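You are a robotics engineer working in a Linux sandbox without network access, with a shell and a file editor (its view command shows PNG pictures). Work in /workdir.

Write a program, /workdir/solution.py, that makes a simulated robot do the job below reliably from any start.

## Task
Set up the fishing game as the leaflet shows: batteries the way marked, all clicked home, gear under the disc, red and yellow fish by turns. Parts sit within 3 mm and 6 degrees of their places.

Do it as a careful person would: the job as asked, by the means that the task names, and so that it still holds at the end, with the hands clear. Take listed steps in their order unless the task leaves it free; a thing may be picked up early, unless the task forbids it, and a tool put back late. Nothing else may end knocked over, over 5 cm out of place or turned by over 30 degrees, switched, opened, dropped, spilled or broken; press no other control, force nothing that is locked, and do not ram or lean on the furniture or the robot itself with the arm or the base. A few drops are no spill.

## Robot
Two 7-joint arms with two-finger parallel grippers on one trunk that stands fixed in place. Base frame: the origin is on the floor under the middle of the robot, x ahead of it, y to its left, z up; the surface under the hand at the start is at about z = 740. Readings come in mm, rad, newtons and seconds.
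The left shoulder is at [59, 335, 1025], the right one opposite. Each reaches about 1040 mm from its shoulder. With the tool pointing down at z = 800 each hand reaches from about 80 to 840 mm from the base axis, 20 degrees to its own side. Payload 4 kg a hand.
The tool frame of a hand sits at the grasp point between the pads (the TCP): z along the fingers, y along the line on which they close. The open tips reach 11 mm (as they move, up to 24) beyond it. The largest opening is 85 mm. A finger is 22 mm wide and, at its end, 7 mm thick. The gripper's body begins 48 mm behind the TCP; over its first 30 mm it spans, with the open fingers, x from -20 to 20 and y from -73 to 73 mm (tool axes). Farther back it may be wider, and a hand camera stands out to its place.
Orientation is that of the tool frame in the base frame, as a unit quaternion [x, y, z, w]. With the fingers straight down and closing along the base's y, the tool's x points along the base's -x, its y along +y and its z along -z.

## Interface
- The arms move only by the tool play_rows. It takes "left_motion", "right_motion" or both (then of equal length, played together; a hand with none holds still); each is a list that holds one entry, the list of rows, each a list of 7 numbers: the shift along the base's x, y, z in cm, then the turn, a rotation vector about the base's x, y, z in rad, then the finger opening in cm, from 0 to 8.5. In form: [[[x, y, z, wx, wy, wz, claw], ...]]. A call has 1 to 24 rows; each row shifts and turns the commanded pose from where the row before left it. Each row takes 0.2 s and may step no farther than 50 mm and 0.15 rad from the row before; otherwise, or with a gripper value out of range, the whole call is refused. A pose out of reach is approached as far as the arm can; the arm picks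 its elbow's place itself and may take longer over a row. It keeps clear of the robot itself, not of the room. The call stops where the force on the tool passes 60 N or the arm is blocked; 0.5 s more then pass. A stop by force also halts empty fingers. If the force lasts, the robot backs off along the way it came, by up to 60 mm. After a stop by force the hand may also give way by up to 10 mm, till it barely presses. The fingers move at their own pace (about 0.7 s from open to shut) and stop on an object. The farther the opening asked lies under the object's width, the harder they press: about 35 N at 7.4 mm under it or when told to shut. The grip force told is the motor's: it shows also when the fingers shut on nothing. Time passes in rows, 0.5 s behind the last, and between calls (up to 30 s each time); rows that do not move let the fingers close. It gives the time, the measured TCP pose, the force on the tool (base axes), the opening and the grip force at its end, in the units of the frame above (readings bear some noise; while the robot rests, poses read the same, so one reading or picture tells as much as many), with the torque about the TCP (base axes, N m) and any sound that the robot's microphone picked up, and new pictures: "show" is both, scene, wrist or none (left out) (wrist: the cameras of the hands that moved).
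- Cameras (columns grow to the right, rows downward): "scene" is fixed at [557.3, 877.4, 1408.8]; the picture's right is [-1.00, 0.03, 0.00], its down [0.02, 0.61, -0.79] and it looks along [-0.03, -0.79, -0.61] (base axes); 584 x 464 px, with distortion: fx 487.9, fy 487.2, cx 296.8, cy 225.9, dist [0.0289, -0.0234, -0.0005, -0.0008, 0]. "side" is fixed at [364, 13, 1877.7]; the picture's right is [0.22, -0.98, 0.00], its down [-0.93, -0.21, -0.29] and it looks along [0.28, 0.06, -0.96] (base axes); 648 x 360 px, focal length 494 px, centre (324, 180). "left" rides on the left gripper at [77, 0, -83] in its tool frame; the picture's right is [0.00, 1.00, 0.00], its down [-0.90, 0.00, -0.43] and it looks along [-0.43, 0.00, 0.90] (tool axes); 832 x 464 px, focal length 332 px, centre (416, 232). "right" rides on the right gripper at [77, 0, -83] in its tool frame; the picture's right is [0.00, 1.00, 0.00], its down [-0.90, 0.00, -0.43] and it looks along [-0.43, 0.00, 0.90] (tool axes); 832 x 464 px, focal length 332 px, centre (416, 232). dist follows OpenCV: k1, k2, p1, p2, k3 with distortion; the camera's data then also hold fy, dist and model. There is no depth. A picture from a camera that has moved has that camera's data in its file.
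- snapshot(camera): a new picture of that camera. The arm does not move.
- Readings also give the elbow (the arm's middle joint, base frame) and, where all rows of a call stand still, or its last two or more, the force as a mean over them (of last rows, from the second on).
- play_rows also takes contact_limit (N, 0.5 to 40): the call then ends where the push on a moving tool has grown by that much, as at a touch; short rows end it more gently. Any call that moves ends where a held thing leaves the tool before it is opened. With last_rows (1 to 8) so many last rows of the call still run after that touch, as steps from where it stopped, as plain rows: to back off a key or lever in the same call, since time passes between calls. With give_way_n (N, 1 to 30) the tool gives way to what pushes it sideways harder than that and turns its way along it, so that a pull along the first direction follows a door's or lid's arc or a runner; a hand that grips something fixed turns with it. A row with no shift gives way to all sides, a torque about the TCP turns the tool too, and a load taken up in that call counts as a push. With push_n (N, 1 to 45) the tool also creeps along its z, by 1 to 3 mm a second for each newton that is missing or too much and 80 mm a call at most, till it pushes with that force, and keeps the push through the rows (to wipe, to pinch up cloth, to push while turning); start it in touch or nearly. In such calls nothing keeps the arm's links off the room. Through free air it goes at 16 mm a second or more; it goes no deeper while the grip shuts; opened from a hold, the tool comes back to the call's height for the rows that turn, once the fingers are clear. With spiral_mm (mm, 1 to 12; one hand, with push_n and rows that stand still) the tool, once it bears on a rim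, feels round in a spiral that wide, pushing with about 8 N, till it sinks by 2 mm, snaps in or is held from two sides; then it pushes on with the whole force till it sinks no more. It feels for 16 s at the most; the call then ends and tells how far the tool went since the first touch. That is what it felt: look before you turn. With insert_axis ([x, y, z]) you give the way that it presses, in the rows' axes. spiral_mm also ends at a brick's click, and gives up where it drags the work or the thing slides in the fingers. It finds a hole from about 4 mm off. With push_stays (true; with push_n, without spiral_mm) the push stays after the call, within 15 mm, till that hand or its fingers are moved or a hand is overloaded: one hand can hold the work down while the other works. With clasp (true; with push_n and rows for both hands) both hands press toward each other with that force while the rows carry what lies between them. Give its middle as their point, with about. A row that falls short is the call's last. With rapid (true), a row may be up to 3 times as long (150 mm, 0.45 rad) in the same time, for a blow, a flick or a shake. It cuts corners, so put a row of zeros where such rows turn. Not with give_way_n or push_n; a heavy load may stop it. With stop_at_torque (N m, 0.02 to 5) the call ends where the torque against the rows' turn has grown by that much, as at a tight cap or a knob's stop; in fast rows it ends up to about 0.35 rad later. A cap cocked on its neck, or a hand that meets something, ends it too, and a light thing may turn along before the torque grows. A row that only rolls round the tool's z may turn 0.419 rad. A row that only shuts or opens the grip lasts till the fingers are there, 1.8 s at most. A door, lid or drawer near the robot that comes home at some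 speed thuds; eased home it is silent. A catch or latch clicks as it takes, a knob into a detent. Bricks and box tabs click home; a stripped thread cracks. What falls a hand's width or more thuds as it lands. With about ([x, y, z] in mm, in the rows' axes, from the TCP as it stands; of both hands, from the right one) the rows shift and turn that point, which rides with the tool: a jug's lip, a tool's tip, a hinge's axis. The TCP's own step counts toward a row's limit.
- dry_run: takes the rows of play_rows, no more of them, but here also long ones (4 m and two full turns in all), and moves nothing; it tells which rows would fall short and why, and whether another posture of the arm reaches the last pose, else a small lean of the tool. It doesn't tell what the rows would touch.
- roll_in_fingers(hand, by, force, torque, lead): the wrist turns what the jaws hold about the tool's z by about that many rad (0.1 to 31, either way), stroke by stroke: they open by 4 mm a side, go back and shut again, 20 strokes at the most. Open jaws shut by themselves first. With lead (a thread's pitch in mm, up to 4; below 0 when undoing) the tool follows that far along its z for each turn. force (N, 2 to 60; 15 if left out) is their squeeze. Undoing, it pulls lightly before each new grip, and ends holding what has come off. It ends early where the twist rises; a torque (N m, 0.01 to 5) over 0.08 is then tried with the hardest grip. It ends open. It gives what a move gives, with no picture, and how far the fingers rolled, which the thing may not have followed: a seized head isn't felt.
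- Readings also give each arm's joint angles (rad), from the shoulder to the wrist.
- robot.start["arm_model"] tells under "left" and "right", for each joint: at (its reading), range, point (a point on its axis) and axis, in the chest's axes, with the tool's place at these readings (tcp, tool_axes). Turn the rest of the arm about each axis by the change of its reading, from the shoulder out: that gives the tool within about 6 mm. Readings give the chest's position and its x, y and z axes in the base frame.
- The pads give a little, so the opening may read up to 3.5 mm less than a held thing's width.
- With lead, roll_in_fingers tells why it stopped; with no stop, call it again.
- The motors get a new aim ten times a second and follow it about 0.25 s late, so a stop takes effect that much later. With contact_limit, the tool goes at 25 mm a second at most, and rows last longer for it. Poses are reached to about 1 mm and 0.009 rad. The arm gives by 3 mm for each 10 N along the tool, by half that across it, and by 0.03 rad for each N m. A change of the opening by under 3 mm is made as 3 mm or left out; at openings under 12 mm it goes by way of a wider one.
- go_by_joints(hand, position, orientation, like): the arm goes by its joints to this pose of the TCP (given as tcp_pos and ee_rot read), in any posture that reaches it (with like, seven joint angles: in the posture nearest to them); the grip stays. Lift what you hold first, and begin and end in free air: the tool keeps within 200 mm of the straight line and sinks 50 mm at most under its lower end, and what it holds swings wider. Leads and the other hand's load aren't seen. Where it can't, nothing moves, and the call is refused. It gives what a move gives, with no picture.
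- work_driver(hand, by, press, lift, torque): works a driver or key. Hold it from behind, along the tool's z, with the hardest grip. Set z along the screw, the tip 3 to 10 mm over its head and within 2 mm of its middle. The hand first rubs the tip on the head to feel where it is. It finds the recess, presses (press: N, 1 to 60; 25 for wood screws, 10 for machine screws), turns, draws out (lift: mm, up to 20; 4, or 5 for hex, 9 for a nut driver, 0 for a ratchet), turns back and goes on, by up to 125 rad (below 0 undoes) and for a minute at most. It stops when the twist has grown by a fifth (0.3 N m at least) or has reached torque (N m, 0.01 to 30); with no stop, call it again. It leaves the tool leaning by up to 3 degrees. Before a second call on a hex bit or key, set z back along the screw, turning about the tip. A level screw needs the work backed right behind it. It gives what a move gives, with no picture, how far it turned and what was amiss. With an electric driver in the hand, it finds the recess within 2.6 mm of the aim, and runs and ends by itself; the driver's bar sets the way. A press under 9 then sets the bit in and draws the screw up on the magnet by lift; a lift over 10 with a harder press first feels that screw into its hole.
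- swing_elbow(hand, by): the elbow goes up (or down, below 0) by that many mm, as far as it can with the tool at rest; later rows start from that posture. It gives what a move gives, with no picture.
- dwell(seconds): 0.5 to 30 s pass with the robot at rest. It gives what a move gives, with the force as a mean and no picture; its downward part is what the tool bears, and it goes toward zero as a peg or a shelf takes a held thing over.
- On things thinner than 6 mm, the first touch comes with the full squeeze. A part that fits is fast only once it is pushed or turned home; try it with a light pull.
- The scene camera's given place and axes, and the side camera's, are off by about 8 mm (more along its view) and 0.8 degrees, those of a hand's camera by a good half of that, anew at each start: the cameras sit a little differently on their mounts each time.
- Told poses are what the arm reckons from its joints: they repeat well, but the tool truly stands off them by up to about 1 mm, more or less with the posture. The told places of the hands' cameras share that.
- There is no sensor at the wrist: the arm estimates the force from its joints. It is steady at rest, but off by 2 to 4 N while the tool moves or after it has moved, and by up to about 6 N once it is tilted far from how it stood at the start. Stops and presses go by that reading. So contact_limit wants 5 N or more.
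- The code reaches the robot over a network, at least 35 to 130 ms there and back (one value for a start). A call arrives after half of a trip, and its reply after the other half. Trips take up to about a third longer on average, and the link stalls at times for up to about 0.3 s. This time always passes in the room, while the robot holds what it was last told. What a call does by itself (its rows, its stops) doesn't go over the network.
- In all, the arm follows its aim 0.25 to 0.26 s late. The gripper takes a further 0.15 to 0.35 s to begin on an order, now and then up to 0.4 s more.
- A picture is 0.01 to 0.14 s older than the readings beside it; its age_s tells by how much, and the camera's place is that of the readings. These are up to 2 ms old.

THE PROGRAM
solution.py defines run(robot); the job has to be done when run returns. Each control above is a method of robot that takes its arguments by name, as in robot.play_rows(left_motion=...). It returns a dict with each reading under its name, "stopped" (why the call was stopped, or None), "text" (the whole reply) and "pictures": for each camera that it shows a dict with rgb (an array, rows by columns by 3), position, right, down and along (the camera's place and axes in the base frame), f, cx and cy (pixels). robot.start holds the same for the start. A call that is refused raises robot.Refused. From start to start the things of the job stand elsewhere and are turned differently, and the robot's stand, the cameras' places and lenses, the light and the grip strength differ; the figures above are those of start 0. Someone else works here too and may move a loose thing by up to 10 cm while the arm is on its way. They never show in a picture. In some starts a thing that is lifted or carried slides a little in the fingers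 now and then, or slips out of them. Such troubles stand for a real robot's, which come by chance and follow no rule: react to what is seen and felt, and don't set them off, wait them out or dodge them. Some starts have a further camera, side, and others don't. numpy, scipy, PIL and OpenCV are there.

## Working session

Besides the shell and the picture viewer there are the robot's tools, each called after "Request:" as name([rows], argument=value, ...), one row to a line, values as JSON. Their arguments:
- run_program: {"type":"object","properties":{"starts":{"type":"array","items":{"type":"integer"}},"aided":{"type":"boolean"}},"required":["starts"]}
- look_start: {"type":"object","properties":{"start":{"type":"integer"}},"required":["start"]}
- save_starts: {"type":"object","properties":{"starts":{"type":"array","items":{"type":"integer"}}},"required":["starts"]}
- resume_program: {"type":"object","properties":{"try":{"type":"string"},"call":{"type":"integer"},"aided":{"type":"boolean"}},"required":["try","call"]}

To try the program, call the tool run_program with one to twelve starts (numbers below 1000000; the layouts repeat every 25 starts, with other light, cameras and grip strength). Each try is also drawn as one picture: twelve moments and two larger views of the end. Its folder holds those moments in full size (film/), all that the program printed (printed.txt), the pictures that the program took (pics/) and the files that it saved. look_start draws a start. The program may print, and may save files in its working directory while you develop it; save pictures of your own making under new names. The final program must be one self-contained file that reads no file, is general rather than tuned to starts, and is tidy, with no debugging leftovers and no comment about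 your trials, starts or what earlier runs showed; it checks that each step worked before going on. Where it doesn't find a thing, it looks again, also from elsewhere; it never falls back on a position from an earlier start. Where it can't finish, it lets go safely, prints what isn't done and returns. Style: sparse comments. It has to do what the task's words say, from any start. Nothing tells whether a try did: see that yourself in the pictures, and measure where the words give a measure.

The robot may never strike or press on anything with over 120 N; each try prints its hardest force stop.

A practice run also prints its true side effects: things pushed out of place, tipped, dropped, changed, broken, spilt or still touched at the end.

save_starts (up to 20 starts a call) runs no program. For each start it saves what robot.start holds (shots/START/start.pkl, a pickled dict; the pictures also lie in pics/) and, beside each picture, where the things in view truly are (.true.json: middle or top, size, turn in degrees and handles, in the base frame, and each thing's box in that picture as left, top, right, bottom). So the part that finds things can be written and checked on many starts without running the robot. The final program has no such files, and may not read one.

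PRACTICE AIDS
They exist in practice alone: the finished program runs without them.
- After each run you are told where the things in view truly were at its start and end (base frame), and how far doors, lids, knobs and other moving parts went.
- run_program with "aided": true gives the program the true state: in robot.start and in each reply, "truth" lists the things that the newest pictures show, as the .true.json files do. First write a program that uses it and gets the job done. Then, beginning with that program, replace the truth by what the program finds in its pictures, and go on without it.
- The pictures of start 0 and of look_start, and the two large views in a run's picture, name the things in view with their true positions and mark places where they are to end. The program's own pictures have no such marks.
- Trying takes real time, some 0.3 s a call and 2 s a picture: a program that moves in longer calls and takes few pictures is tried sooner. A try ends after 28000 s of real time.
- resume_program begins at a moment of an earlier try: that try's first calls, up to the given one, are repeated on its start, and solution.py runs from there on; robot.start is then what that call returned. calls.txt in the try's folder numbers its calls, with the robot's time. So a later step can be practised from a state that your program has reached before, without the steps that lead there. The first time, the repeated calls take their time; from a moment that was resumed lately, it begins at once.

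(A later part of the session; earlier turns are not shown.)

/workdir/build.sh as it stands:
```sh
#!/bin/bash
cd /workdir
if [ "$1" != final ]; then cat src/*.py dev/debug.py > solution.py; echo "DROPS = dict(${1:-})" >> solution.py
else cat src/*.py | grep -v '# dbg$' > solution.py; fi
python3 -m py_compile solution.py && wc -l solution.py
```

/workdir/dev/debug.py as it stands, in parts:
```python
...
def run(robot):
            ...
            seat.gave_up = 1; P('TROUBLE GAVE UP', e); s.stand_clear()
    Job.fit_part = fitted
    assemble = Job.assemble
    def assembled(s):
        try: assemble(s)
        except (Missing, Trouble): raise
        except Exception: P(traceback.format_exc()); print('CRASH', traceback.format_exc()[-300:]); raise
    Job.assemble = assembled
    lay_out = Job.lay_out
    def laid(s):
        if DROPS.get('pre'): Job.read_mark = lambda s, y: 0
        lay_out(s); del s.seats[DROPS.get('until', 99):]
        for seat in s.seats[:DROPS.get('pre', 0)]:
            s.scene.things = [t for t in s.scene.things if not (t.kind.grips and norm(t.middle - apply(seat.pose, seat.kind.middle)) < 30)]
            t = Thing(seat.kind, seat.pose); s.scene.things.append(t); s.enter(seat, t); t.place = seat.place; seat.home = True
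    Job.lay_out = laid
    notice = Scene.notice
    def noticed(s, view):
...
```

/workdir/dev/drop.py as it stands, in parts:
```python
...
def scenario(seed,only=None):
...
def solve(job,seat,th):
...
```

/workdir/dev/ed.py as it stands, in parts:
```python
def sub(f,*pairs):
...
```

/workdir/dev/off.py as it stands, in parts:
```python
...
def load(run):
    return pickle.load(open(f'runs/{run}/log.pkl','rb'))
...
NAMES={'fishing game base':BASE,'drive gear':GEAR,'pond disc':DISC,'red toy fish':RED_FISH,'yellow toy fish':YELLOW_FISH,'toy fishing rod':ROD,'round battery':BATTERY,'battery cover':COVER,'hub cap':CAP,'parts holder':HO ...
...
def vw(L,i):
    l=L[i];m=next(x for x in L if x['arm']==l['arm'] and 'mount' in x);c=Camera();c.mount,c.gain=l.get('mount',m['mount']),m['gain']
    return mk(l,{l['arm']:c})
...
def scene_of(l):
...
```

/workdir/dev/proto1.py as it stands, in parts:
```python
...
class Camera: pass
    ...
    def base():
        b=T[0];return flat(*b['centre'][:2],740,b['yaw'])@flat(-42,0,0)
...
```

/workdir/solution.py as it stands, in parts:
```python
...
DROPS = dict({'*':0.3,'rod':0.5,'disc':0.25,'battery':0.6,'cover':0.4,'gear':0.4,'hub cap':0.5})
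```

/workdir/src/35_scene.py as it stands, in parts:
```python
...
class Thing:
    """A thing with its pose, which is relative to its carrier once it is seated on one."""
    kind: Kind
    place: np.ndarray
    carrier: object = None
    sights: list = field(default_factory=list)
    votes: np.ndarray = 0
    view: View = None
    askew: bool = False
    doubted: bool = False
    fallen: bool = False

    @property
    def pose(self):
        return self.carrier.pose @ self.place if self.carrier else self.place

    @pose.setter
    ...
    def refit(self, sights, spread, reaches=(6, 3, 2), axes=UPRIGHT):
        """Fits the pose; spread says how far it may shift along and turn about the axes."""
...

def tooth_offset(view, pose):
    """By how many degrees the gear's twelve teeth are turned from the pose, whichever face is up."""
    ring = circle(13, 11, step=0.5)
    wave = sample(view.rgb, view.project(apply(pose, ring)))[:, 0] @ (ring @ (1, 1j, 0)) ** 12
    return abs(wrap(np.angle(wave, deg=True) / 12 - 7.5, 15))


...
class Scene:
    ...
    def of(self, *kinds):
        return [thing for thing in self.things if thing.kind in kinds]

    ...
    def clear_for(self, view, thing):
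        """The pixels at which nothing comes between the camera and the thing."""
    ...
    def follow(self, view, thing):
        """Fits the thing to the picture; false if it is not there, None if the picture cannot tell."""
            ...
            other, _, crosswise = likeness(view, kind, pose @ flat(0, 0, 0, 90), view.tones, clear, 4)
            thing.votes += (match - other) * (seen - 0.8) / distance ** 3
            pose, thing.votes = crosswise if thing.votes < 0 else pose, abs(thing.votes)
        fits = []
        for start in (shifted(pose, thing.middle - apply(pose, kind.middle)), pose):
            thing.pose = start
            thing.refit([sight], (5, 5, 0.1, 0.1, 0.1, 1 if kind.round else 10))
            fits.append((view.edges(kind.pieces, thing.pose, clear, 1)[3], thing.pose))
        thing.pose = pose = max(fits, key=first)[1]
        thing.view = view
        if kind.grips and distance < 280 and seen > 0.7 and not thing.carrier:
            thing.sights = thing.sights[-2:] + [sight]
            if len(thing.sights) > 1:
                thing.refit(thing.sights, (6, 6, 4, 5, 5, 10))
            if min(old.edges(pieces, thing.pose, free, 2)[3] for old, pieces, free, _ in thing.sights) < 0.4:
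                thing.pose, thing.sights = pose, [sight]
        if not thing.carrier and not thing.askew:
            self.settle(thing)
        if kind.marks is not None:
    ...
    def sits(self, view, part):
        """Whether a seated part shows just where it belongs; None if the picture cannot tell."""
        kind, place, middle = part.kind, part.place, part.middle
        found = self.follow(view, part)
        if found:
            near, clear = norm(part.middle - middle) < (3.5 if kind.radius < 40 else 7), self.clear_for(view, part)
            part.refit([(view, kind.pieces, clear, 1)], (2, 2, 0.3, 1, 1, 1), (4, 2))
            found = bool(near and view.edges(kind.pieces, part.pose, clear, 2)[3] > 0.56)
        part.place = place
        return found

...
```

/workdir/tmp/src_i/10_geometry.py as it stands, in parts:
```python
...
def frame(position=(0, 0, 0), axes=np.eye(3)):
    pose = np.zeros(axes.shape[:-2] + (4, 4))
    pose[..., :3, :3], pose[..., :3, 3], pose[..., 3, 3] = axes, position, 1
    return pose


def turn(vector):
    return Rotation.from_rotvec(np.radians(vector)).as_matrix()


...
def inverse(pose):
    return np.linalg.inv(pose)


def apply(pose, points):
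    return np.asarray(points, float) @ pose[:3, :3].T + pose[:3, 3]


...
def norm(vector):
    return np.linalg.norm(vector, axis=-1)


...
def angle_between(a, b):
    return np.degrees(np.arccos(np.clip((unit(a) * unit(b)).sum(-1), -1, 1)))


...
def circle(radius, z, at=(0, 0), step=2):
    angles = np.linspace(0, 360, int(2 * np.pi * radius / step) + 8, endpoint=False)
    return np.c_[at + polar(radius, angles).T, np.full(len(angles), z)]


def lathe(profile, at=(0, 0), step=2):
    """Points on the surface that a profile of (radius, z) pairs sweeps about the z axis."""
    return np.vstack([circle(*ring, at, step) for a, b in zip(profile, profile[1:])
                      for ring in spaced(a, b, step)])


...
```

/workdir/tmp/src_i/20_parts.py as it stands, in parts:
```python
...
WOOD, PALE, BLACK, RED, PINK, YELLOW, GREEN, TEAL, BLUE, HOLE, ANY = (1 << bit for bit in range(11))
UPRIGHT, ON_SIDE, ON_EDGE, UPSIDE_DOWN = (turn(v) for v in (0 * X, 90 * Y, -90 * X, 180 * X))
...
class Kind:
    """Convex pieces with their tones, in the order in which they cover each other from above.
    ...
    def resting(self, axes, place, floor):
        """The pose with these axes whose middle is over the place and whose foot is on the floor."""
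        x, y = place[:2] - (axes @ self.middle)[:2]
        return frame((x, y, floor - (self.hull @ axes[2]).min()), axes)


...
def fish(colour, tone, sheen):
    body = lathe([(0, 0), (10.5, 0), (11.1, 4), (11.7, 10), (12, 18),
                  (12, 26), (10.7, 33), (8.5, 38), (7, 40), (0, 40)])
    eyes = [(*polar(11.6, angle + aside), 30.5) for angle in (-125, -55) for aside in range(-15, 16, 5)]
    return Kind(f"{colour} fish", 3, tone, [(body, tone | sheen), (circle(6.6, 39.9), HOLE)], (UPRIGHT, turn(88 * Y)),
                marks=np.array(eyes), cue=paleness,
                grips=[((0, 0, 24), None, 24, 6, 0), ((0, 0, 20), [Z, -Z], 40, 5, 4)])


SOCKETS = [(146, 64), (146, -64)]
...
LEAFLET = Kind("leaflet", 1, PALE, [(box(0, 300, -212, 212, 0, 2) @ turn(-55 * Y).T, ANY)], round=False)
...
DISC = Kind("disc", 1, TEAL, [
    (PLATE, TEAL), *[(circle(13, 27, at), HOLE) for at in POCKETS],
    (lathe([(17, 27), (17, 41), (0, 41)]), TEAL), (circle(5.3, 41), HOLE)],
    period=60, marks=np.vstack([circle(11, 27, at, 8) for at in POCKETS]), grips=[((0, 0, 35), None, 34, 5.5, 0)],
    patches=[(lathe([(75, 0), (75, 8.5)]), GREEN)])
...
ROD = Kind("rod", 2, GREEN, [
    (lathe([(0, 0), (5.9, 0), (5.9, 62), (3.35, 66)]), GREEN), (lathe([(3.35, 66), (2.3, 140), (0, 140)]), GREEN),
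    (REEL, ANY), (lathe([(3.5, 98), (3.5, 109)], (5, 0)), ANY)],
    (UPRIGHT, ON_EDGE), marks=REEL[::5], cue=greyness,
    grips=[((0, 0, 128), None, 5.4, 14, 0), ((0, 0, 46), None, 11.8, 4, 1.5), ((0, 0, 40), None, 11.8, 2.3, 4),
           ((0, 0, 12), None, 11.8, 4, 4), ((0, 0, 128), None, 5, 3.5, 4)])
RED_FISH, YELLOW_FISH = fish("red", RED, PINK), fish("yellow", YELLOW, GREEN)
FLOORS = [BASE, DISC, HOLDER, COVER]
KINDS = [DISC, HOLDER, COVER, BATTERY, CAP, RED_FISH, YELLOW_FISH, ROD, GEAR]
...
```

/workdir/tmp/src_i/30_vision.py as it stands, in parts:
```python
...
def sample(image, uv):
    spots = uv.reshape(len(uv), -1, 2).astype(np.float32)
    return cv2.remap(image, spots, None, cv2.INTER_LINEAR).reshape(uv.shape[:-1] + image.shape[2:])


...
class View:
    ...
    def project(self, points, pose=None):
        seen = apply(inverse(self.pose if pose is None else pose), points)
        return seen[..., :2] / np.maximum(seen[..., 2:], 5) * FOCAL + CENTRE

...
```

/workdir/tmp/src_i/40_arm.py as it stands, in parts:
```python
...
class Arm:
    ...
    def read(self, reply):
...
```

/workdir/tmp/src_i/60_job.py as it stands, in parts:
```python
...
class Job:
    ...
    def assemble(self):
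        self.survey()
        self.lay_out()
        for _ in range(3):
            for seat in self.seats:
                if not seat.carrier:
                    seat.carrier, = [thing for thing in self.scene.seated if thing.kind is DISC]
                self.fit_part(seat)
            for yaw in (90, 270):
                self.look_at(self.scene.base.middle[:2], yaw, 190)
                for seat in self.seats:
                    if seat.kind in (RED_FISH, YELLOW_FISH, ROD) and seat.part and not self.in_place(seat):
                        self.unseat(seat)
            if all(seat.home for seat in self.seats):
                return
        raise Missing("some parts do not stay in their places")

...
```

```bash
cd /workdir && cat tmp/e1.py; cat tmp/e.py | head -40; cat src/10_geometry.py; cat dev/ed.py
```

```text
exec(open('dev/off.py').read())
D = pickle.load(open('tmp/ends.pkl', 'rb')); R = []
for run, i, l in D:
    v = vw([l], 0); sc = scene_of(l)
    for th in sc.of(RED_FISH, YELLOW_FISH):
        T = [t for t in l['truth'] if NAMES.get(t['name']) is th.kind and norm(t['centre'] - th.middle) < 9]
        eye = apply(inverse(th.pose), v.pose[:3, 3]); end = 40 * (eye[2] > 20)
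        facing = (abs(eye[2] - 20) - 20) / norm(eye - end * Z)
        if not T or facing < 0.2 or norm(eye) > 400: continue
        pts = box(-12, 12, -12, 12, end, end, 1); pts = np.unique(pts, axis=0)
        uv = v.project(apply(th.pose, pts)); inner = norm(pts[:, :2]) < 8
        if sample(sc.clear_for(v, th).astype(np.float32), uv)[inner].min() < 1: continue
        R.append(dict(run=run, i=i, kind=th.kind.name, tilt=T[0]['tilt'], est=angle_between(th.pose[:3, 2], Z), d=norm(T[0]['centre'] - th.middle), end=end, facing=facing, dist=norm(eye), rgb=sample(v.rgb, uv).reshape(25, 25, 3)))
pickle.dump(R, open('tmp/faces.pkl', 'wb')); print(len(R))
exec(open('dev/ed.py').read())
sub('20',('''def greenness(rgb):''','''@dataclass(eq=False)
class Kind''',''),(''',
    round=False, marks=np.vstack([circle(3, z, at) for at in TUBES for z in (42, 54, 66)]), cue=greenness)''',''',
    round=False)'''),
('''    body = lathe([(0, 0), (10.5, 0), (11.1, 4), (11.7, 10), (12, 18), (12, 26), (10.7, 33), (8.5, 38), (7, 40), (0, 40)])
''','''    body = lathe([(0, 0), (10.5, 0), (11.1, 4), (11.7, 10), (12, 18),
                  (12, 26), (10.7, 33), (8.5, 38), (7, 40), (0, 40)])
'''))
sub('35',('''    def search_holder(self''','''    def explain(self''','''    def search_holder(self, view, holder, tones, clear):
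        """Finds the end at which the rods stand. Till their turn has come, they count as there even unseen."""
        for yaw, sign in ((0, 1), (180, -1)) if holder.view is view else ():
            tubes = [holder.pose @ flat(0, 0, 0, yaw) @ flat(*at, 10) for at in TUBES]
            holder.votes += sign * sum(likeness(view, ROD, tube, view.tones, view.clear, 5)[0] ** 2 for tube in tubes)
        if holder.votes < 0:
            holder.pose, holder.votes = holder.pose @ flat(0, 0, 0, 180), -holder.votes
        self.things = [thing for thing in self.things if thing.kind is not ROD or thing.view]
        for at in TUBES:
            rod = Thing(ROD, holder.pose @ flat(*at, 10))
            self.things = [other for other in self.things if other.kind is not ROD or other.carrier
                           or other.view is view or not 6 < norm(other.middle - rod.middle) < 25]
            if all(norm(other.middle - rod.middle) > 25 for other in self.of(ROD)):
                found = self.follow(view, rod)
                if found or ROD not in self.due or found is None and len(self.of(ROD)) < ROD.count:
                    self.things.append(rod)
                    explain(view, rod, tones, clear)

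'''),
('''    def explain(self''','''    def unexplained(self''',''),
('''class Scene:
''','''def explain(view, thing, tones, clear):
    """Takes a known thing out of the picture."""
    pieces = thing.kind.pieces + thing.kind.patches
    for tone in {tone for _, tone in pieces}:
        area = grown(view.paint([piece for piece in pieces if piece[1] == tone], thing.pose), 3)
        if thing.kind in FLOORS:
            tones[area] &= ~np.uint16(tone)
        else:
            clear[area] = False

"""Sets up the fishing game. Lengths are in mm and angles in degrees; poses are 4 x 4 matrices."""
from collections import namedtuple
from contextlib import suppress
from copy import copy
from dataclasses import dataclass, field
from functools import lru_cache
from itertools import chain, product

import cv2
import numpy as np
from scipy.ndimage import maximum_filter1d
from scipy.spatial import ConvexHull
from scipy.spatial.transform import Rotation

TABLE = 740.0
X, Y, Z = np.eye(3)


# ---------------------------------------------------------------- geometry

def frame(position=(0, 0, 0), axes=np.eye(3)):
    pose = np.zeros(axes.shape[:-2] + (4, 4))
    pose[..., :3, :3], pose[..., :3, 3], pose[..., 3, 3] = axes, position, 1
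    return pose


def turn(vector):
    return Rotation.from_rotvec(np.radians(vector)).as_matrix()


def turn_of(axes):
    return np.degrees(Rotation.from_matrix(axes).as_rotvec())


def turn_between(a, b):
    trace = (a[..., :3, :3] * b[..., :3, :3]).sum((-1, -2))
    return np.degrees(np.arccos(np.clip((trace - 1) / 2, -1, 1)))


def flat(x, y, z, yaw=0.0):
    return frame((x, y, z), turn(Z * yaw))


def inverse(pose):
    return np.linalg.inv(pose)


def apply(pose, points):
    return np.asarray(points, float) @ pose[:3, :3].T + pose[:3, 3]


def shifted(pose, by):
    return frame(pose[..., :3, 3] + by, pose[..., :3, :3])


def turned_about(pose, vector, point):
    axes = turn(vector)
    return frame(point - axes @ point, axes) @ pose


def norm(vector):
    return np.linalg.norm(vector, axis=-1)


def unit(vector):
    return vector / (norm(vector)[..., None] + 1e-12)


def wrap(angle, period=360):
    return (angle + period / 2) % period - period / 2


def heading(vector):
    return np.degrees(np.arctan2(vector[..., 1], vector[..., 0]))


def angle_between(a, b):
    return np.degrees(np.arccos(np.clip((unit(a) * unit(b)).sum(-1), -1, 1)))


def angle_about(a, b, axis):
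    return np.degrees(np.arctan2((np.cross(a, b) * axis).sum(-1), (a * b).sum(-1)))


def swing(a, b):
    """The shortest turn vector that takes direction a to direction b."""
    return unit(np.cross(a, b) + 1e-9 * X) * angle_between(a, b)


def polar(radius, angle):
    return radius * np.array([np.cos(np.radians(angle)), np.sin(np.radians(angle))])


def pointing_down(position, yaw):
    """A tool pose whose camera looks toward the heading yaw."""
    return frame(position, turn(Z * yaw) @ np.diag([-1.0, 1, -1]))


def nudged(pose, change, point):
    """The pose turned about a point and shifted; change holds the shift, then the turn."""
    return shifted(turned_about(pose, change[3:], point), change[:3])


def first(pair):
    return pair[0]


def spaced(start, end, step):
    return np.linspace(start, end, int(np.ceil(np.max(np.abs(np.subtract(end, start))) / step)) + 1)


def circle(radius, z, at=(0, 0), step=2):
    angles = np.linspace(0, 360, int(2 * np.pi * radius / step) + 8, endpoint=False)
    return np.c_[at + polar(radius, angles).T, np.full(len(angles), z)]


def lathe(profile, at=(0, 0), step=2):
    """Points on the surface that a profile of (radius, z) pairs sweeps about the z axis."""
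    return np.vstack([circle(*ring, at, step) for a, b in zip(profile, profile[1:])
                      for ring in spaced(a, b, step)])


def box(x0, x1, y0, y1, z0, z1, step=2):
    """Points on the faces of a box."""
    grid = np.stack(np.meshgrid(spaced(x0, x1, step), spaced(y0, y1, step), spaced(z0, z1, step)), -1)
    grid = grid.reshape(-1, 3)
    return grid[((grid == [x0, y0, z0]) | (grid == [x1, y1, z1])).any(1)]


def sub(f,*pairs):
    f=__import__('glob').glob(f'src/{f}*')[0];s=open(f).read()
    for p in pairs:
        if len(p)==3:
            a=s.index(p[0]);b=s.index(p[1],a) if p[1] else len(s);s=s[:a]+p[2]+s[b:]
        else:
            assert s.count(p[0])==1,(s.count(p[0]),p[0]);s=s.replace(*p)
    open(f,'w').write(s)
```

```bash
cd /workdir && export OMP_NUM_THREADS=1 && cp -r src tmp/src_j && cat > tmp/e.py <<'EOF'
exec(open('dev/ed.py').read())
sub('20',('''    return Kind(f"{colour} fish", 3''','''

SOCKETS''','''    return Kind(f"{colour} fish", 3, tone, [(body, tone | sheen), (circle(6.6, 39.9), HOLE)],
                (UPRIGHT, turn(88 * Y), UPSIDE_DOWN), marks=np.array(eyes), cue=paleness,
                grips=[((0, 0, 24), None, 24, 6, 0), ((0, 0, 12), None, 24, 6, 3), ((0, 0, 20), [Z, -Z], 40, 5, 4)])
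'''),
('''RED_FISH, YELLOW_FISH = fish(''','''RED_FISH, YELLOW_FISH = FISH = fish('''))
sub('35',('''    view: View = None
''','''    end_votes: int = 0
    view: View = None
'''),
('''def tooth_offset(''','''def end_vote(view, fish, clear):
    """1 if the end that faces the camera is the one that the pose says, the dark mouth or the plain tail; else -1."""
    eye = apply(inverse(fish.pose), view.pose[:3, 3])
    end = 40 * (eye[2] > 20)
    uv = view.project(apply(fish.pose, lathe([(0, end), (7.5, end)], step=1)))
    in_sight = sample(clear.astype(np.uint8), np.round(uv)).all() and norm(eye) < 400
    if not in_sight or abs(eye[2] - 20) - 20 < 0.35 * norm(eye - end * Z):
        return 0
    dark, light = np.percentile(sample(view.rgb, uv)[:, 0], (20, 85))
    return 1 if (dark < 0.7 * light) == bool(end) else -1


def tooth_offset('''),
('''        thing.pose = pose = max(fits, key=first)[1]
        thing.view = view
''','''        thing.pose, thing.view = max(fits, key=first)[1], view
        if kind in FISH and not thing.carrier:
            thing.end_votes += end_vote(view, thing, clear)
            if thing.end_votes < 0:
                thing.pose, thing.end_votes, thing.votes = thing.pose @ frame(2 * kind.middle, UPSIDE_DOWN), 1, 0
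                thing.refit([sight], (5, 5, 0.1, 0.1, 0.1, 1), (10, 6, 3, 2))
        pose = thing.pose
'''),
('''            found = bool(near and view''','''            near &= kind not in FISH or end_vote(view, part, clear) >= 0
            found = bool(near and view'''))
sub('60',('''seat.kind in (RED_FISH, YELLOW_FISH, ROD)''','''seat.kind in (*FISH, ROD)'''))
EOF
python3 tmp/e.py && cat > tmp/e3.py <<'EOF'
exec(open('dev/off.py').read())
from collections import Counter
D = pickle.load(open('tmp/ends.pkl', 'rb')); C = Counter(); print(len(D))
for run, i, l in D:
    v = vw([l], 0); sc = scene_of(l)
    for th in sc.of(*FISH):
        T = [t for t in l['truth'] if NAMES.get(t['name']) is th.kind and norm(t['centre'] - th.middle) < 9]
        if not T: continue
        e = end_vote(v, th, sc.clear_for(v, th)); tilt = T[0]['tilt']; est = angle_between(th.pose[:3, 2], Z)
        C[round(tilt / 90) * 90, round(est / 90) * 90, e] += 1
        if e < 0:
            d0 = norm(T[0]['centre'] - th.middle); th.carrier or sc.follow(v, th)
            print(run, i, th.kind.name, tilt, round(est), f'd {d0:.1f} ->', f"{norm(T[0]['centre'] - th.middle):.1f}", round(angle_between(th.pose[:3, 2], Z)), th.end_votes, end_vote(v, th, sc.clear_for(v, th)), bool(th.carrier))
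print(sorted(C.items()))
EOF
timeout 560 python3 tmp/e3.py
```

```text
1631
021_start367 186 red fish 66 0 d 8.1 -> 8.1 0 0 -1 True
021_start367 187 red fish 66 0 d 8.4 -> 8.4 0 0 -1 True
021_start367 189 red fish 66 0 d 8.8 -> 8.8 0 0 -1 True
021_start367 200 red fish 66 0 d 8.7 -> 8.7 0 0 -1 True
021_start367 201 red fish 66 0 d 8.6 -> 8.6 0 0 -1 True
021_start367 202 red fish 65 0 d 8.5 -> 8.5 0 0 -1 True
021_start367 204 red fish 65 0 d 8.5 -> 8.5 0 0 -1 True
021_start367 212 red fish 65 0 d 8.9 -> 8.9 0 0 -1 True
021_start367 217 red fish 65 0 d 8.7 -> 8.7 0 0 -1 True
021_start367 220 red fish 65 0 d 8.7 -> 8.7 0 0 -1 True
021_start367 221 red fish 65 0 d 9.0 -> 9.0 0 0 -1 True
021_start367 241 red fish 65 88 d 6.0 -> 6.0 88 0 -1 True
021_start367 258 red fish 65 0 d 8.7 -> 8.7 0 0 -1 True
021_start367 259 red fish 65 0 d 8.7 -> 8.7 0 0 -1 True
021_start367 262 red fish 65 0 d 8.9 -> 8.9 0 0 -1 True
021_start367 263 red fish 65 0 d 8.5 -> 8.5 0 0 -1 True
024_start418 157 yellow fish 180 0 d 4.8 -> 1.6 180 1 1 False
024_start418 158 yellow fish 180 0 d 8.8 -> 10.2 180 1 1 False
024_start418 159 yellow fish 180 0 d 8.1 -> 8.1 0 0 -1 True
024_start418 160 yellow fish 180 0 d 7.3 -> 7.4 180 1 1 False
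024_start504 220 red fish 90 88 d 3.2 -> 0.9 88 1 1 False
024_start504 223 red fish 90 88 d 3.6 -> 1.5 88 1 1 False
024_start504 224 red fish 90 88 d 3.7 -> 1.5 88 1 1 False
024_start504 225 red fish 90 88 d 3.1 -> 0.4 88 1 1 False
024_start504 233 red fish 180 0 d 3.7 -> 0.1 180 1 1 False
024_start504 235 red fish 180 0 d 3.6 -> 1.0 180 1 1 False
024_start504 237 red fish 180 0 d 3.3 -> 2.0 180 1 -1 False
024_start504 238 red fish 180 0 d 1.1 -> 1.1 0 0 -1 True
024_start504 239 red fish 180 0 d 1.0 -> 1.0 0 0 -1 True
024_start504 244 red fish 180 0 d 0.8 -> 0.8 0 0 -1 True
024_start504 245 red fish 180 0 d 0.8 -> 0.8 0 0 -1 True
024_start504 249 red fish 180 0 d 0.5 -> 0.5 0 0 -1 True
024_start504 253 red fish 180 0 d 0.7 -> 0.7 0 0 -1 True
024_start504 254 red fish 180 0 d 0.6 -> 0.6 0 0 -1 True
024_start504 255 red fish 178 0 d 3.6 -> 3.6 0 0 -1 True
024_start504 259 red fish 180 0 d 1.0 -> 1.0 0 0 -1 True
024_start504 260 red fish 180 0 d 1.3 -> 1.3 0 0 -1 True
024_start504 283 red fish 180 0 d 1.9 -> 1.9 0 0 -1 True
024_start504 306 red fish 180 0 d 1.6 -> 1.6 0 0 -1 True
024_start504 308 red fish 180 0 d 1.6 -> 1.6 0 0 -1 True
024_start504 309 red fish 180 0 d 1.8 -> 1.8 0 0 -1 True
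024_start504 310 red fish 180 0 d 1.7 -> 1.7 0 0 -1 True
031_start708 78 red fish 90 88 d 3.1 -> 1.0 88 1 1 False
031_start708 96 red fish 90 88 d 2.5 -> 6.0 88 1 1 False
031_start708 99 red fish 90 88 d 5.6 -> 2.4 88 1 1 False
031_start708 100 red fish 178 0 d 6.8 -> 7.7 180 1 1 False
031_start708 101 red fish 178 0 d 6.2 -> 6.4 180 1 1 False
031_start708 102 red fish 180 0 d 6.5 -> 6.9 180 1 1 False
031_start708 103 red fish 180 0 d 8.7 -> 9.4 180 1 1 False
031_start708 123 red fish 180 0 d 8.3 -> 8.9 180 1 1 False
031_start708 125 red fish 180 0 d 8.9 -> 8.9 180 1 1 False
031_start721 155 yellow fish 63 0 d 8.7 -> 8.7 0 0 -1 True
034_start709 128 yellow fish 180 0 d 5.5 -> 1.5 180 1 1 False
034_start709 130 yellow fish 180 0 d 4.4 -> 0.9 180 1 1 False
034_start709 131 yellow fish 180 0 d 7.6 -> 7.7 180 1 1 False
034_start710 122 yellow fish 90 88 d 1.3 -> 1.5 88 1 1 False
034_start710 123 yellow fish 90 88 d 1.0 -> 1.6 88 1 1 False
034_start710 124 yellow fish 90 88 d 0.8 -> 1.7 88 1 1 False
034_start710 130 yellow fish 90 88 d 3.1 -> 1.4 88 1 1 False
034_start710 131 yellow fish 90 88 d 2.5 -> 1.7 88 1 1 False
034_start710 132 yellow fish 90 88 d 2.1 -> 1.2 88 1 1 False
034_start710 134 yellow fish 90 88 d 4.9 -> 1.8 88 1 1 False
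034_start710 135 yellow fish 90 88 d 4.8 -> 2.8 88 1 1 False
034_start710 137 yellow fish 90 88 d 5.5 -> 1.0 88 1 1 False
034_start710 138 yellow fish 178 0 d 5.5 -> 6.5 180 1 1 False
034_start710 139 yellow fish 178 0 d 5.4 -> 6.3 180 1 1 False
034_start710 140 yellow fish 180 0 d 5.6 -> 5.5 180 1 1 False
034_start710 141 yellow fish 180 0 d 7.7 -> 9.2 180 1 1 False
034_start710 142 yellow fish 180 0 d 6.2 -> 7.1 180 1 1 False
034_start710 144 yellow fish 180 0 d 6.4 -> 6.9 180 1 1 False
034_start710 147 yellow fish 180 0 d 1.0 -> 1.0 0 0 -1 True
034_start710 148 yellow fish 180 0 d 0.4 -> 0.4 0 0 -1 True
034_start710 149 yellow fish 180 0 d 1.2 -> 1.2 0 0 -1 True
034_start710 150 yellow fish 180 0 d 0.3 -> 0.3 0 0 -1 True
034_start710 153 yellow fish 180 0 d 6.4 -> 7.3 180 1 1 False
034_start710 156 yellow fish 180 0 d 0.5 -> 0.5 0 0 -1 True
034_start710 157 yellow fish 180 0 d 1.6 -> 1.6 0 0 -1 True
034_start710 158 yellow fish 180 0 d 0.4 -> 0.4 0 0 -1 True
034_start710 161 yellow fish 180 0 d 6.1 -> 7.1 180 1 1 False
034_start710 164 yellow fish 180 0 d 0.6 -> 0.6 0 0 -1 True
034_start710 165 yellow fish 180 0 d 1.4 -> 1.4 0 0 -1 True
034_start710 166 yellow fish 180 0 d 0.3 -> 0.3 0 0 -1 True
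034_start710 168 yellow fish 90 88 d 1.0 -> 0.8 88 1 0 False
034_start710 170 yellow fish 89 88 d 2.0 -> 5.4 88 1 1 False
034_start710 171 yellow fish 89 88 d 2.3 -> 1.1 88 1 1 False
034_start710 172 yellow fish 90 88 d 5.5 -> 2.1 88 1 0 False
034_start710 173 yellow fish 90 88 d 6.0 -> 6.6 88 1 1 False
034_start710 175 yellow fish 90 88 d 6.0 -> 2.1 88 1 1 False
034_start710 176 yellow fish 178 0 d 5.9 -> 6.1 180 1 1 False
034_start710 177 yellow fish 178 0 d 6.0 -> 6.2 180 1 1 False
034_start710 182 yellow fish 180 0 d 7.7 -> 7.7 180 1 1 False
034_start710 183 yellow fish 180 0 d 0.7 -> 0.7 0 0 -1 True
034_start710 183 yellow fish 180 0 d 3.6 -> 1.3 180 1 1 False
034_start710 184 yellow fish 180 0 d 0.5 -> 0.5 0 0 -1 True
034_start710 184 yellow fish 180 0 d 5.9 -> 6.1 180 1 1 False
034_start710 185 yellow fish 180 0 d 1.4 -> 1.4 0 0 -1 True
034_start710 185 yellow fish 180 0 d 8.6 -> 8.5 180 1 1 False
034_start710 186 yellow fish 180 0 d 0.5 -> 0.5 0 0 -1 True
034_start710 186 yellow fish 180 0 d 8.9 -> 10.8 180 1 1 False
034_start710 187 yellow fish 180 0 d 0.5 -> 0.5 0 0 -1 True
034_start710 188 yellow fish 180 0 d 0.6 -> 0.6 0 0 -1 True
034_start710 190 yellow fish 180 0 d 0.5 -> 0.5 0 0 -1 True
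034_start710 198 yellow fish 180 0 d 1.1 -> 1.1 0 0 -1 True
034_start710 200 yellow fish 180 0 d 0.8 -> 0.8 0 0 -1 True
034_start710 205 yellow fish 180 0 d 0.6 -> 0.6 0 0 -1 True
034_start710 206 yellow fish 180 0 d 0.6 -> 0.6 0 0 -1 True
034_start710 207 yellow fish 180 0 d 1.6 -> 1.6 0 0 -1 True
034_start710 208 yellow fish 180 0 d 1.3 -> 1.3 0 0 -1 True
034_start710 209 yellow fish 180 0 d 1.6 -> 1.6 0 0 -1 True
034_start710 211 yellow fish 180 0 d 1.3 -> 1.3 0 0 -1 True
034_start710 213 yellow fish 180 0 d 1.8 -> 1.8 0 0 -1 True
034_start710 223 yellow fish 180 0 d 1.0 -> 1.0 0 0 -1 True
034_start710 225 yellow fish 180 0 d 1.2 -> 1.2 0 0 -1 True
034_start710 226 yellow fish 180 0 d 1.8 -> 1.8 0 0 -1 True
034_start710 229 yellow fish 180 0 d 1.2 -> 1.2 0 0 -1 True
034_start710 232 yellow fish 180 0 d 1.5 -> 1.5 0 0 -1 True
034_start710 247 yellow fish 180 0 d 1.8 -> 1.8 0 0 -1 True
034_start710 248 yellow fish 180 0 d 1.7 -> 1.7 0 0 -1 True
034_start710 249 yellow fish 180 0 d 2.1 -> 2.1 0 0 -1 True
034_start710 250 yellow fish 180 0 d 1.9 -> 1.9 0 0 -1 True
034_start710 253 yellow fish 180 0 d 7.8 -> 7.8 0 0 -1 False
034_start710 260 yellow fish 180 0 d 1.7 -> 1.7 0 0 -1 True
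034_start710 261 yellow fish 180 0 d 2.1 -> 2.1 0 0 -1 True
034_start710 262 yellow fish 180 0 d 1.6 -> 1.6 0 0 -1 True
034_start710 268 yellow fish 180 0 d 1.3 -> 1.3 0 0 -1 True
034_start710 269 yellow fish 180 0 d 1.8 -> 1.8 0 0 -1 True
034_start710 270 yellow fish 180 0 d 1.5 -> 1.5 0 0 -1 True
034_start710 276 yellow fish 180 0 d 1.7 -> 1.7 0 0 -1 True
034_start710 277 yellow fish 180 0 d 2.1 -> 2.1 0 0 -1 True
034_start710 278 yellow fish 180 0 d 1.7 -> 1.7 0 0 -1 True
034_start710 284 yellow fish 180 0 d 1.5 -> 1.5 0 0 -1 True
034_start710 285 yellow fish 180 0 d 1.9 -> 1.9 0 0 -1 True
034_start710 286 yellow fish 180 0 d 1.5 -> 1.5 0 0 -1 True
034_start710 292 yellow fish 180 0 d 1.4 -> 1.4 0 0 -1 True
034_start710 293 yellow fish 180 0 d 1.8 -> 1.8 0 0 -1 True
034_start710 294 yellow fish 180 0 d 1.4 -> 1.4 0 0 -1 True
034_start710 300 yellow fish 180 0 d 1.7 -> 1.7 0 0 -1 True
034_start710 301 yellow fish 180 0 d 1.9 -> 1.9 0 0 -1 True
034_start710 302 yellow fish 180 0 d 1.5 -> 1.5 0 0 -1 True
034_start710 308 yellow fish 180 0 d 1.3 -> 1.3 0 0 -1 True
034_start710 309 yellow fish 180 0 d 1.7 -> 1.7 0 0 -1 True
034_start710 310 yellow fish 180 0 d 1.7 -> 1.7 0 0 -1 True
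034_start710 313 yellow fish 180 0 d 8.0 -> 8.3 180 1 1 False
034_start710 316 yellow fish 180 0 d 1.5 -> 1.5 0 0 -1 True
034_start710 317 yellow fish 180 0 d 2.1 -> 2.1 0 0 -1 True
034_start710 318 yellow fish 180 0 d 1.5 -> 1.5 0 0 -1 True
[((0, 0, 0), 5943), ((0, 0, 1), 2472), ((90, 0, -1), 16), ((90, 0, 0), 40), ((90, 0, 1), 7), ((90, 90, -1), 23), ((90, 90, 0), 662), ((90, 90, 1), 259), ((180, 0, -1), 107), ((180, 0, 0), 101), ((180, 0, 1), 16), ((180, 180, 0), 15), ((180, 180, 1), 34)]
```

```bash
cd /workdir && grep -n "end_vote\|FISH = \|\*FISH" src/*.py | cut -c1-170 && awk 'length > 120 {print FILENAME": "FNR}' src/*.py; cat dev/drop.py | head -40
```

```text
src/20_parts.py:125:RED_FISH, YELLOW_FISH = FISH = fish("red", RED, PINK), fish("yellow", YELLOW, GREEN)
src/35_scene.py:49:    end_votes: int = 0
src/35_scene.py:209:def end_vote(view, fish, clear):
src/35_scene.py:360:            thing.end_votes += end_vote(view, thing, clear)
src/35_scene.py:361:            if thing.end_votes < 0:
src/35_scene.py:362:                thing.pose, thing.end_votes, thing.votes = thing.pose @ frame(2 * kind.middle, UPSIDE_DOWN), 1, 0
src/35_scene.py:385:            near &= kind not in FISH or end_vote(view, part, clear) >= 0
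src/60_job.py:521:                    if seat.kind in (*FISH, ROD) and seat.part and not self.in_place(seat):
# drop.py a b [kind]: planner on random rest poses near the base; prints failures and long chains
exec(open('dev/plan.py').read().split("if __name__")[0])
def scenario(seed,only=None):
    job,rng=world(seed%25);rng=np.random.default_rng(seed);sc=job.scene;sc.base.doubted=False
    i=rng.choice([i for i,s in enumerate(job.seats) if not only or only in s.kind.name])
    for s in job.seats[:i]: fit_seat(job,s,True)
    seat=job.seats[i]
    if not seat.carrier: seat.carrier,=[t for t in sc.seated if t.kind is DISC]
    k=seat.kind;th=sc.loose(k)[0];r=sc.relief(th)
    while 1:
        rest=k.rests[rng.integers(len(k.rests))] if k is not ROD else ON_EDGE
        P=k.resting(turn(Z*rng.uniform(0,360))@rest,seat.pose[:3,3]+np.r_[rng.normal(0,70,2),0],TABLE)
        skin=apply(P,k.skin);up=r.overlap(skin,0);P=shifted(P,up*Z);skin=apply(P,k.skin)
        if abs(r.gap(skin))<1 and up<52 and np.mean(r.heights(skin[skin[:,2]<skin[:,2].min()+1])>skin[:,2].min()-2)>0.7: break
    th.pose=P;return job,seat,th
def solve(job,seat,th):
    log=[]
    for _ in range(7):
        plan=job.planner.choose([th],seat)
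        if not plan.arm: plan=job.planner.clearing(th)
        if not plan.arm:
            try: arm,tool,way=job.planner.dragging(th)
            except Trouble:
                if getattr(job.planner,'daring',9)<2: job.planner.daring+=1;log.append('dare');continue
                return log+['STUCK'],False
            th.pose=shifted(th.pose,way*(1,1,0)*(1 if way[2]<0 else 1-(3+np.ptp(apply(th.pose,th.kind.skin)[:,2])/2)/norm(way[:2])));log.append(f'drag{norm(way):.0f}');continue
        t=plan.thing;log.append(f"{'' if t is th else 'CLR'}{plan.cost:.0f}{plan.arm.name[0]}:{angle_between((t.pose@inverse(plan.hold))[:3,2],-Z):.0f}>{angle_between((plan.goal@inverse(plan.hold))[:3,2],-Z):.0f}")
        if plan.seat.carrier: return log,True
        g=np.random.default_rng(len(log));t.pose=nudged(plan.goal,np.r_[g.normal(0,1.5,2),0,0,0,g.normal(0,3)],plan.goal[:3,3])
    return log,False
if 'drop.py' in sys.argv[0]:
    n=ok=0
    for seed in range(int(sys.argv[1]),int(sys.argv[2])):
        job,seat,th=scenario(seed,sys.argv[3] if len(sys.argv)>3 else None);t=time.time()
        d=f"{seed} {th.kind.name} {apply(inverse(job.scene.base.pose),th.middle).round()} t{angle_between(th.pose[:3,2],Z):.0f}"
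        log,good=solve(job,seat,th);n+=1;ok+=good
        print('ok  ' if good else 'FAIL',d,f"{time.time()-t:.0f}s",*log,flush=True)
    print('TOTAL',ok,n)
```

```bash
cd /workdir && export OMP_NUM_THREADS=1 && cat > tmp/d1.py <<'EOF'
import sys; a = sys.argv[:]; sys.argv = ['x']
exec(open('dev/drop.py').read())
for seed in range(14):
    job, seat, th = scenario(seed, 'fish'); t = time.time(); k = th.kind
    if seed % 3: th.pose = seat.pose @ frame(2 * k.middle, UPSIDE_DOWN)
    else: th.pose = k.resting(UPSIDE_DOWN, th.middle, apply(th.pose, k.skin)[:, 2].min())
    log, good = solve(job, seat, th)
    print(good, seed, 'pocket' if seed % 3 else 'free', f'{time.time() - t:.0f}s', *log, flush=True)
EOF
timeout 560 python3 tmp/d1.py
```

```text
True 0 free 4s 16l:55>37 7r:40>48 1r:0>0
True 1 pocket 4s 19l:60>32 8r:40>48 1r:0>0
True 2 pocket 4s 19l:60>32 8l:40>48 1l:0>0
True 3 free 4s 17l:55>37 7l:40>48 1l:0>0
True 4 pocket 5s 19l:60>32 7l:40>48 1l:0>0
True 5 pocket 4s 19l:60>32 7r:40>48 1r:0>0
True 6 free 4s 17l:55>37 8r:40>48 1l:0>0
True 7 pocket 4s 19l:60>32 8r:40>48 1r:10>10
True 8 pocket 4s 20r:60>32 7r:40>48 1l:0>0
True 9 free 4s 16l:55>37 8l:40>48 1l:0>0
True 10 pocket 4s 19r:60>32 7l:40>48 1r:0>0
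True 11 pocket 4s 19l:60>32 7l:40>48 1l:0>0
True 12 free 9s 24r:10>10 15r:55>37 8l:40>48 1r:10>10
True 13 pocket 4s 19r:60>32 7l:40>48 1r:0>0
```

```bash
cd /workdir && grep -n "DONE\|INJECT" runs/034_start710/out.txt | head -24 | cut -c1-60 | tr '\n' ';'; sed -n '395,398p' runs/034_start710/calls.txt | cut -c1-150
python3 - <<'EOF'
s=open('/workdir/dev/debug.py').read()
old="""        for seat in s.seats[:DROPS.get('pre', 0)]:
"""
assert s.count(old)==1
s=s.replace(old, old+"""            seat.carrier = seat.carrier or s.scene.of(DISC)[0]
""")
s=s.replace("""if not (t.kind.grips and norm(t.middle - apply(seat.pose, seat.kind.middle)) < 30)]""","""if t.carrier or not (t.kind.grips and norm(t.middle - apply(seat.pose, seat.kind.middle)) < 30)]""")
open('/workdir/dev/debug.py','w').write(s)
EOF
```

```text
11:98s p13 c43 INJECT battery;27:177s p27 c76 DONE battery cpu 11;40:221s p35 c97 DONE battery cpu 3;51:257s p41 c114 DONE cover cpu 2;57:274s p45 c123 INJECT gear;72:340s p57 c152 DONE gear cpu 7;83:378s p64 c169 DONE disc cpu 3;89:395s p68 c177 INJECT hub cap;116:549s p89 c246 DONE hub cap cpu 22;127:583s p96 c262 DONE red fish cpu 3;137:620s p102 c278 DONE red fish cpu 2;147:654s p108 c294 DONE red fish cpu 2;152:668s p111 c301 INJECT yellow fish;167:766s p125 c338 DONE yellow fish cpu 14;173:784s p129 c347 INJECT yellow fish;214:1028s p166 c438 DONE yellow fish cpu 45;236:1130s p182 c485 INJECT yellow fish;269:1313s p208 c565 DONE yellow fish cpu 39;275:1327s p211 c572 INJECT rod;289:1404s p222 c600 DONE rod cpu 19;294:1418s p225 c607 INJECT rod;318:1551s p246 c662 DONE rod cpu 19;336:1627s p257 c691 DONE battery cpu 0;337:1627s p257 c691 DONE battery cpu 0;395 890.5 s play_rows
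396 892.0 s swing_elbow
397 895.0 s play_rows
398 896.8 s swing_elbow
```

```bash
cd /workdir && ./build.sh "{'pre':10,'until':12}"
```

```text
2197 solution.py
```

Request:
resume_program(try="034_start710", call=397, aided=true)

```text
start 710: the program ran to its end; ended at 945 s after 24 calls; force stops 0; side effects: none; picture: runs/035_start710/film.png
truly, at the start (base frame, mm): fishing game base middle [651.0, -107.0, 776.0], turned -7.0 degrees; drive gear middle [736.0, -447.0, 745.0], turned 74.0 degrees; pond disc middle [432.0, 169.0, 760.0], turned 146.0 degrees; red toy fish middle [725.0, 48.0, 760.0], turned -77.0 degrees; yellow toy fish middle [605.0, 185.0, 760.0], turned -91.0 degrees; red toy fish middle [750.0, 222.0, 760.0], turned -129.0 degrees; yellow toy fish middle [467.0, 370.0, 760.0], turned 145.0 degrees; red toy fish middle [552.0, 371.0, 760.0], turned 160.0 degrees; yellow toy fish middle [787.0, 305.0, 760.0], turned 175.0 degrees; toy fishing rod middle [531.0, -262.0, 820.0], turned -70.0 degrees; toy fishing rod middle [550.0, -315.0, 820.0], turned -70.0 degrees; round battery middle [450.0, -356.0, 763.0], turned 18.0 degrees; round battery middle [642.0, -284.0, 753.0], turned -90.0 degrees; battery cover middle [822.0, -434.0, 758.0], turned -148.0 degrees; hub cap middle [778.0, -299.0, 749.0], turned -15.0 degrees; parts holder middle [492.0, -306.0, 760.0], turned -70.0 degrees
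truly, at the end (base frame, mm): fishing game base middle [651.0, -107.0, 776.0], turned -7.0 degrees; drive gear middle [667.0, -109.0, 765.0], turned 84.0 degrees; pond disc middle [609.0, -103.0, 783.0], turned 173.0 degrees; red toy fish middle [663.0, -109.0, 795.0], turned -6.0 degrees; yellow toy fish middle [555.0, -96.0, 795.0], turned 68.0 degrees; red toy fish middle [576.0, -146.0, 795.0], turned -144.0 degrees; yellow toy fish middle [642.0, -59.0, 795.0], turned -5.0 degrees; red toy fish middle [587.0, -54.0, 795.0], turned -10.0 degrees; yellow toy fish middle [707.0, 297.0, 752.0], turned -117.0 degrees; toy fishing rod middle [531.0, -262.0, 820.0], turned -70.0 degrees; toy fishing rod middle [550.0, -315.0, 820.0], turned -70.0 degrees; round battery middle [739.0, -132.0, 773.0], turned -6.0 degrees; round battery middle [742.0, -103.0, 773.0], turned -6.0 degrees; battery cover middle [740.0, -118.0, 786.0], turned 173.0 degrees; hub cap middle [609.0, -103.0, 814.0], turned -108.0 degrees; parts holder middle [492.0, -306.0, 760.0], turned -70.0 degrees
Stopped: the base is not to be seen. Not fitted: all parts.
```

```bash
cd /workdir && python3 - <<'EOF'
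s=open('dev/debug.py').read()
old="    lay_out = Job.lay_out\n"
s=s.replace(old,"""    if 'state' in DROPS:
        def surveyed(s):
            mounts, things = DROPS['state']; kinds = {k.name: k for k in KINDS + [LEAFLET]}
            for arm in s.arms:
                arm.camera.mount, arm.camera.gain = np.array(mounts[arm.name][0]), np.float32(mounts[arm.name][1]); arm.camera.calibrated = True
            s.arm = min(s.arms, key=lambda arm: arm.pose[2, 3]); sc = s.scene
            sc.base.pose, sc.base.doubted = np.array(dict(things)['base']), False
            sc.things = [sc.base] + [Thing(kinds[n], np.array(p)) for n, p in things if n != 'base']
        Job.survey = surveyed
"""+old)
open('dev/debug.py','w').write(s)
open('dev/state.py','w').write('''# state.py run picture: the 'state' entry for ./build.sh
import sys, pickle
L = pickle.load(open(f'runs/{sys.argv[1]}/log.pkl', 'rb'))
print(({l['arm']: (l['mount'].tolist(), l['gain'].tolist()) for l in L if 'mount' in l}, [(n, p.tolist()) for n, p in L[int(sys.argv[2])]['things']]))
''')
EOF
./build.sh "{'pre':10,'until':12,'state':$(python3 dev/state.py 034_start710 148)}"
```

```text
2206 solution.py
```

Request:
resume_program(try="034_start710", call=397, aided=true)

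```text
start 710: the program ran to its end; ended at 1153 s after 117 calls; force stops 0; side effects: none; picture: runs/036_start710/film.png
truly, at the start (base frame, mm): fishing game base middle [651.0, -107.0, 776.0], turned -7.0 degrees; drive gear middle [736.0, -447.0, 745.0], turned 74.0 degrees; pond disc middle [432.0, 169.0, 760.0], turned 146.0 degrees; red toy fish middle [725.0, 48.0, 760.0], turned -77.0 degrees; yellow toy fish middle [605.0, 185.0, 760.0], turned -91.0 degrees; red toy fish middle [750.0, 222.0, 760.0], turned -129.0 degrees; yellow toy fish middle [467.0, 370.0, 760.0], turned 145.0 degrees; red toy fish middle [552.0, 371.0, 760.0], turned 160.0 degrees; yellow toy fish middle [787.0, 305.0, 760.0], turned 175.0 degrees; toy fishing rod middle [531.0, -262.0, 820.0], turned -70.0 degrees; toy fishing rod middle [550.0, -315.0, 820.0], turned -70.0 degrees; round battery middle [450.0, -356.0, 763.0], turned 18.0 degrees; round battery middle [642.0, -284.0, 753.0], turned -90.0 degrees; battery cover middle [822.0, -434.0, 758.0], turned -148.0 degrees; hub cap middle [778.0, -299.0, 749.0], turned -15.0 degrees; parts holder middle [492.0, -306.0, 760.0], turned -70.0 degrees
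truly, at the end (base frame, mm): fishing game base middle [651.0, -107.0, 776.0], turned -7.0 degrees; pond disc middle [609.0, -102.0, 783.0], turned 174.0 degrees; red toy fish middle [663.0, -108.0, 795.0], turned -5.0 degrees; yellow toy fish middle [555.0, -96.0, 795.0], turned -9.0 degrees; red toy fish middle [577.0, -146.0, 795.0], turned -144.0 degrees; yellow toy fish middle [642.0, -58.0, 795.0], turned -5.0 degrees; red toy fish middle [587.0, -54.0, 795.0], turned -9.0 degrees; yellow toy fish middle [631.0, -152.0, 795.0], turned -127.0 degrees; toy fishing rod middle [531.0, -262.0, 820.0], turned -70.0 degrees; toy fishing rod middle [550.0, -315.0, 820.0], turned -70.0 degrees; battery cover middle [740.0, -118.0, 786.0], turned 173.0 degrees; hub cap middle [609.0, -103.0, 814.0], turned -108.0 degrees; parts holder middle [492.0, -306.0, 760.0], turned -70.0 degrees; machine lid middle [555.0, 865.0, 756.0], turned -90.0 degrees
```

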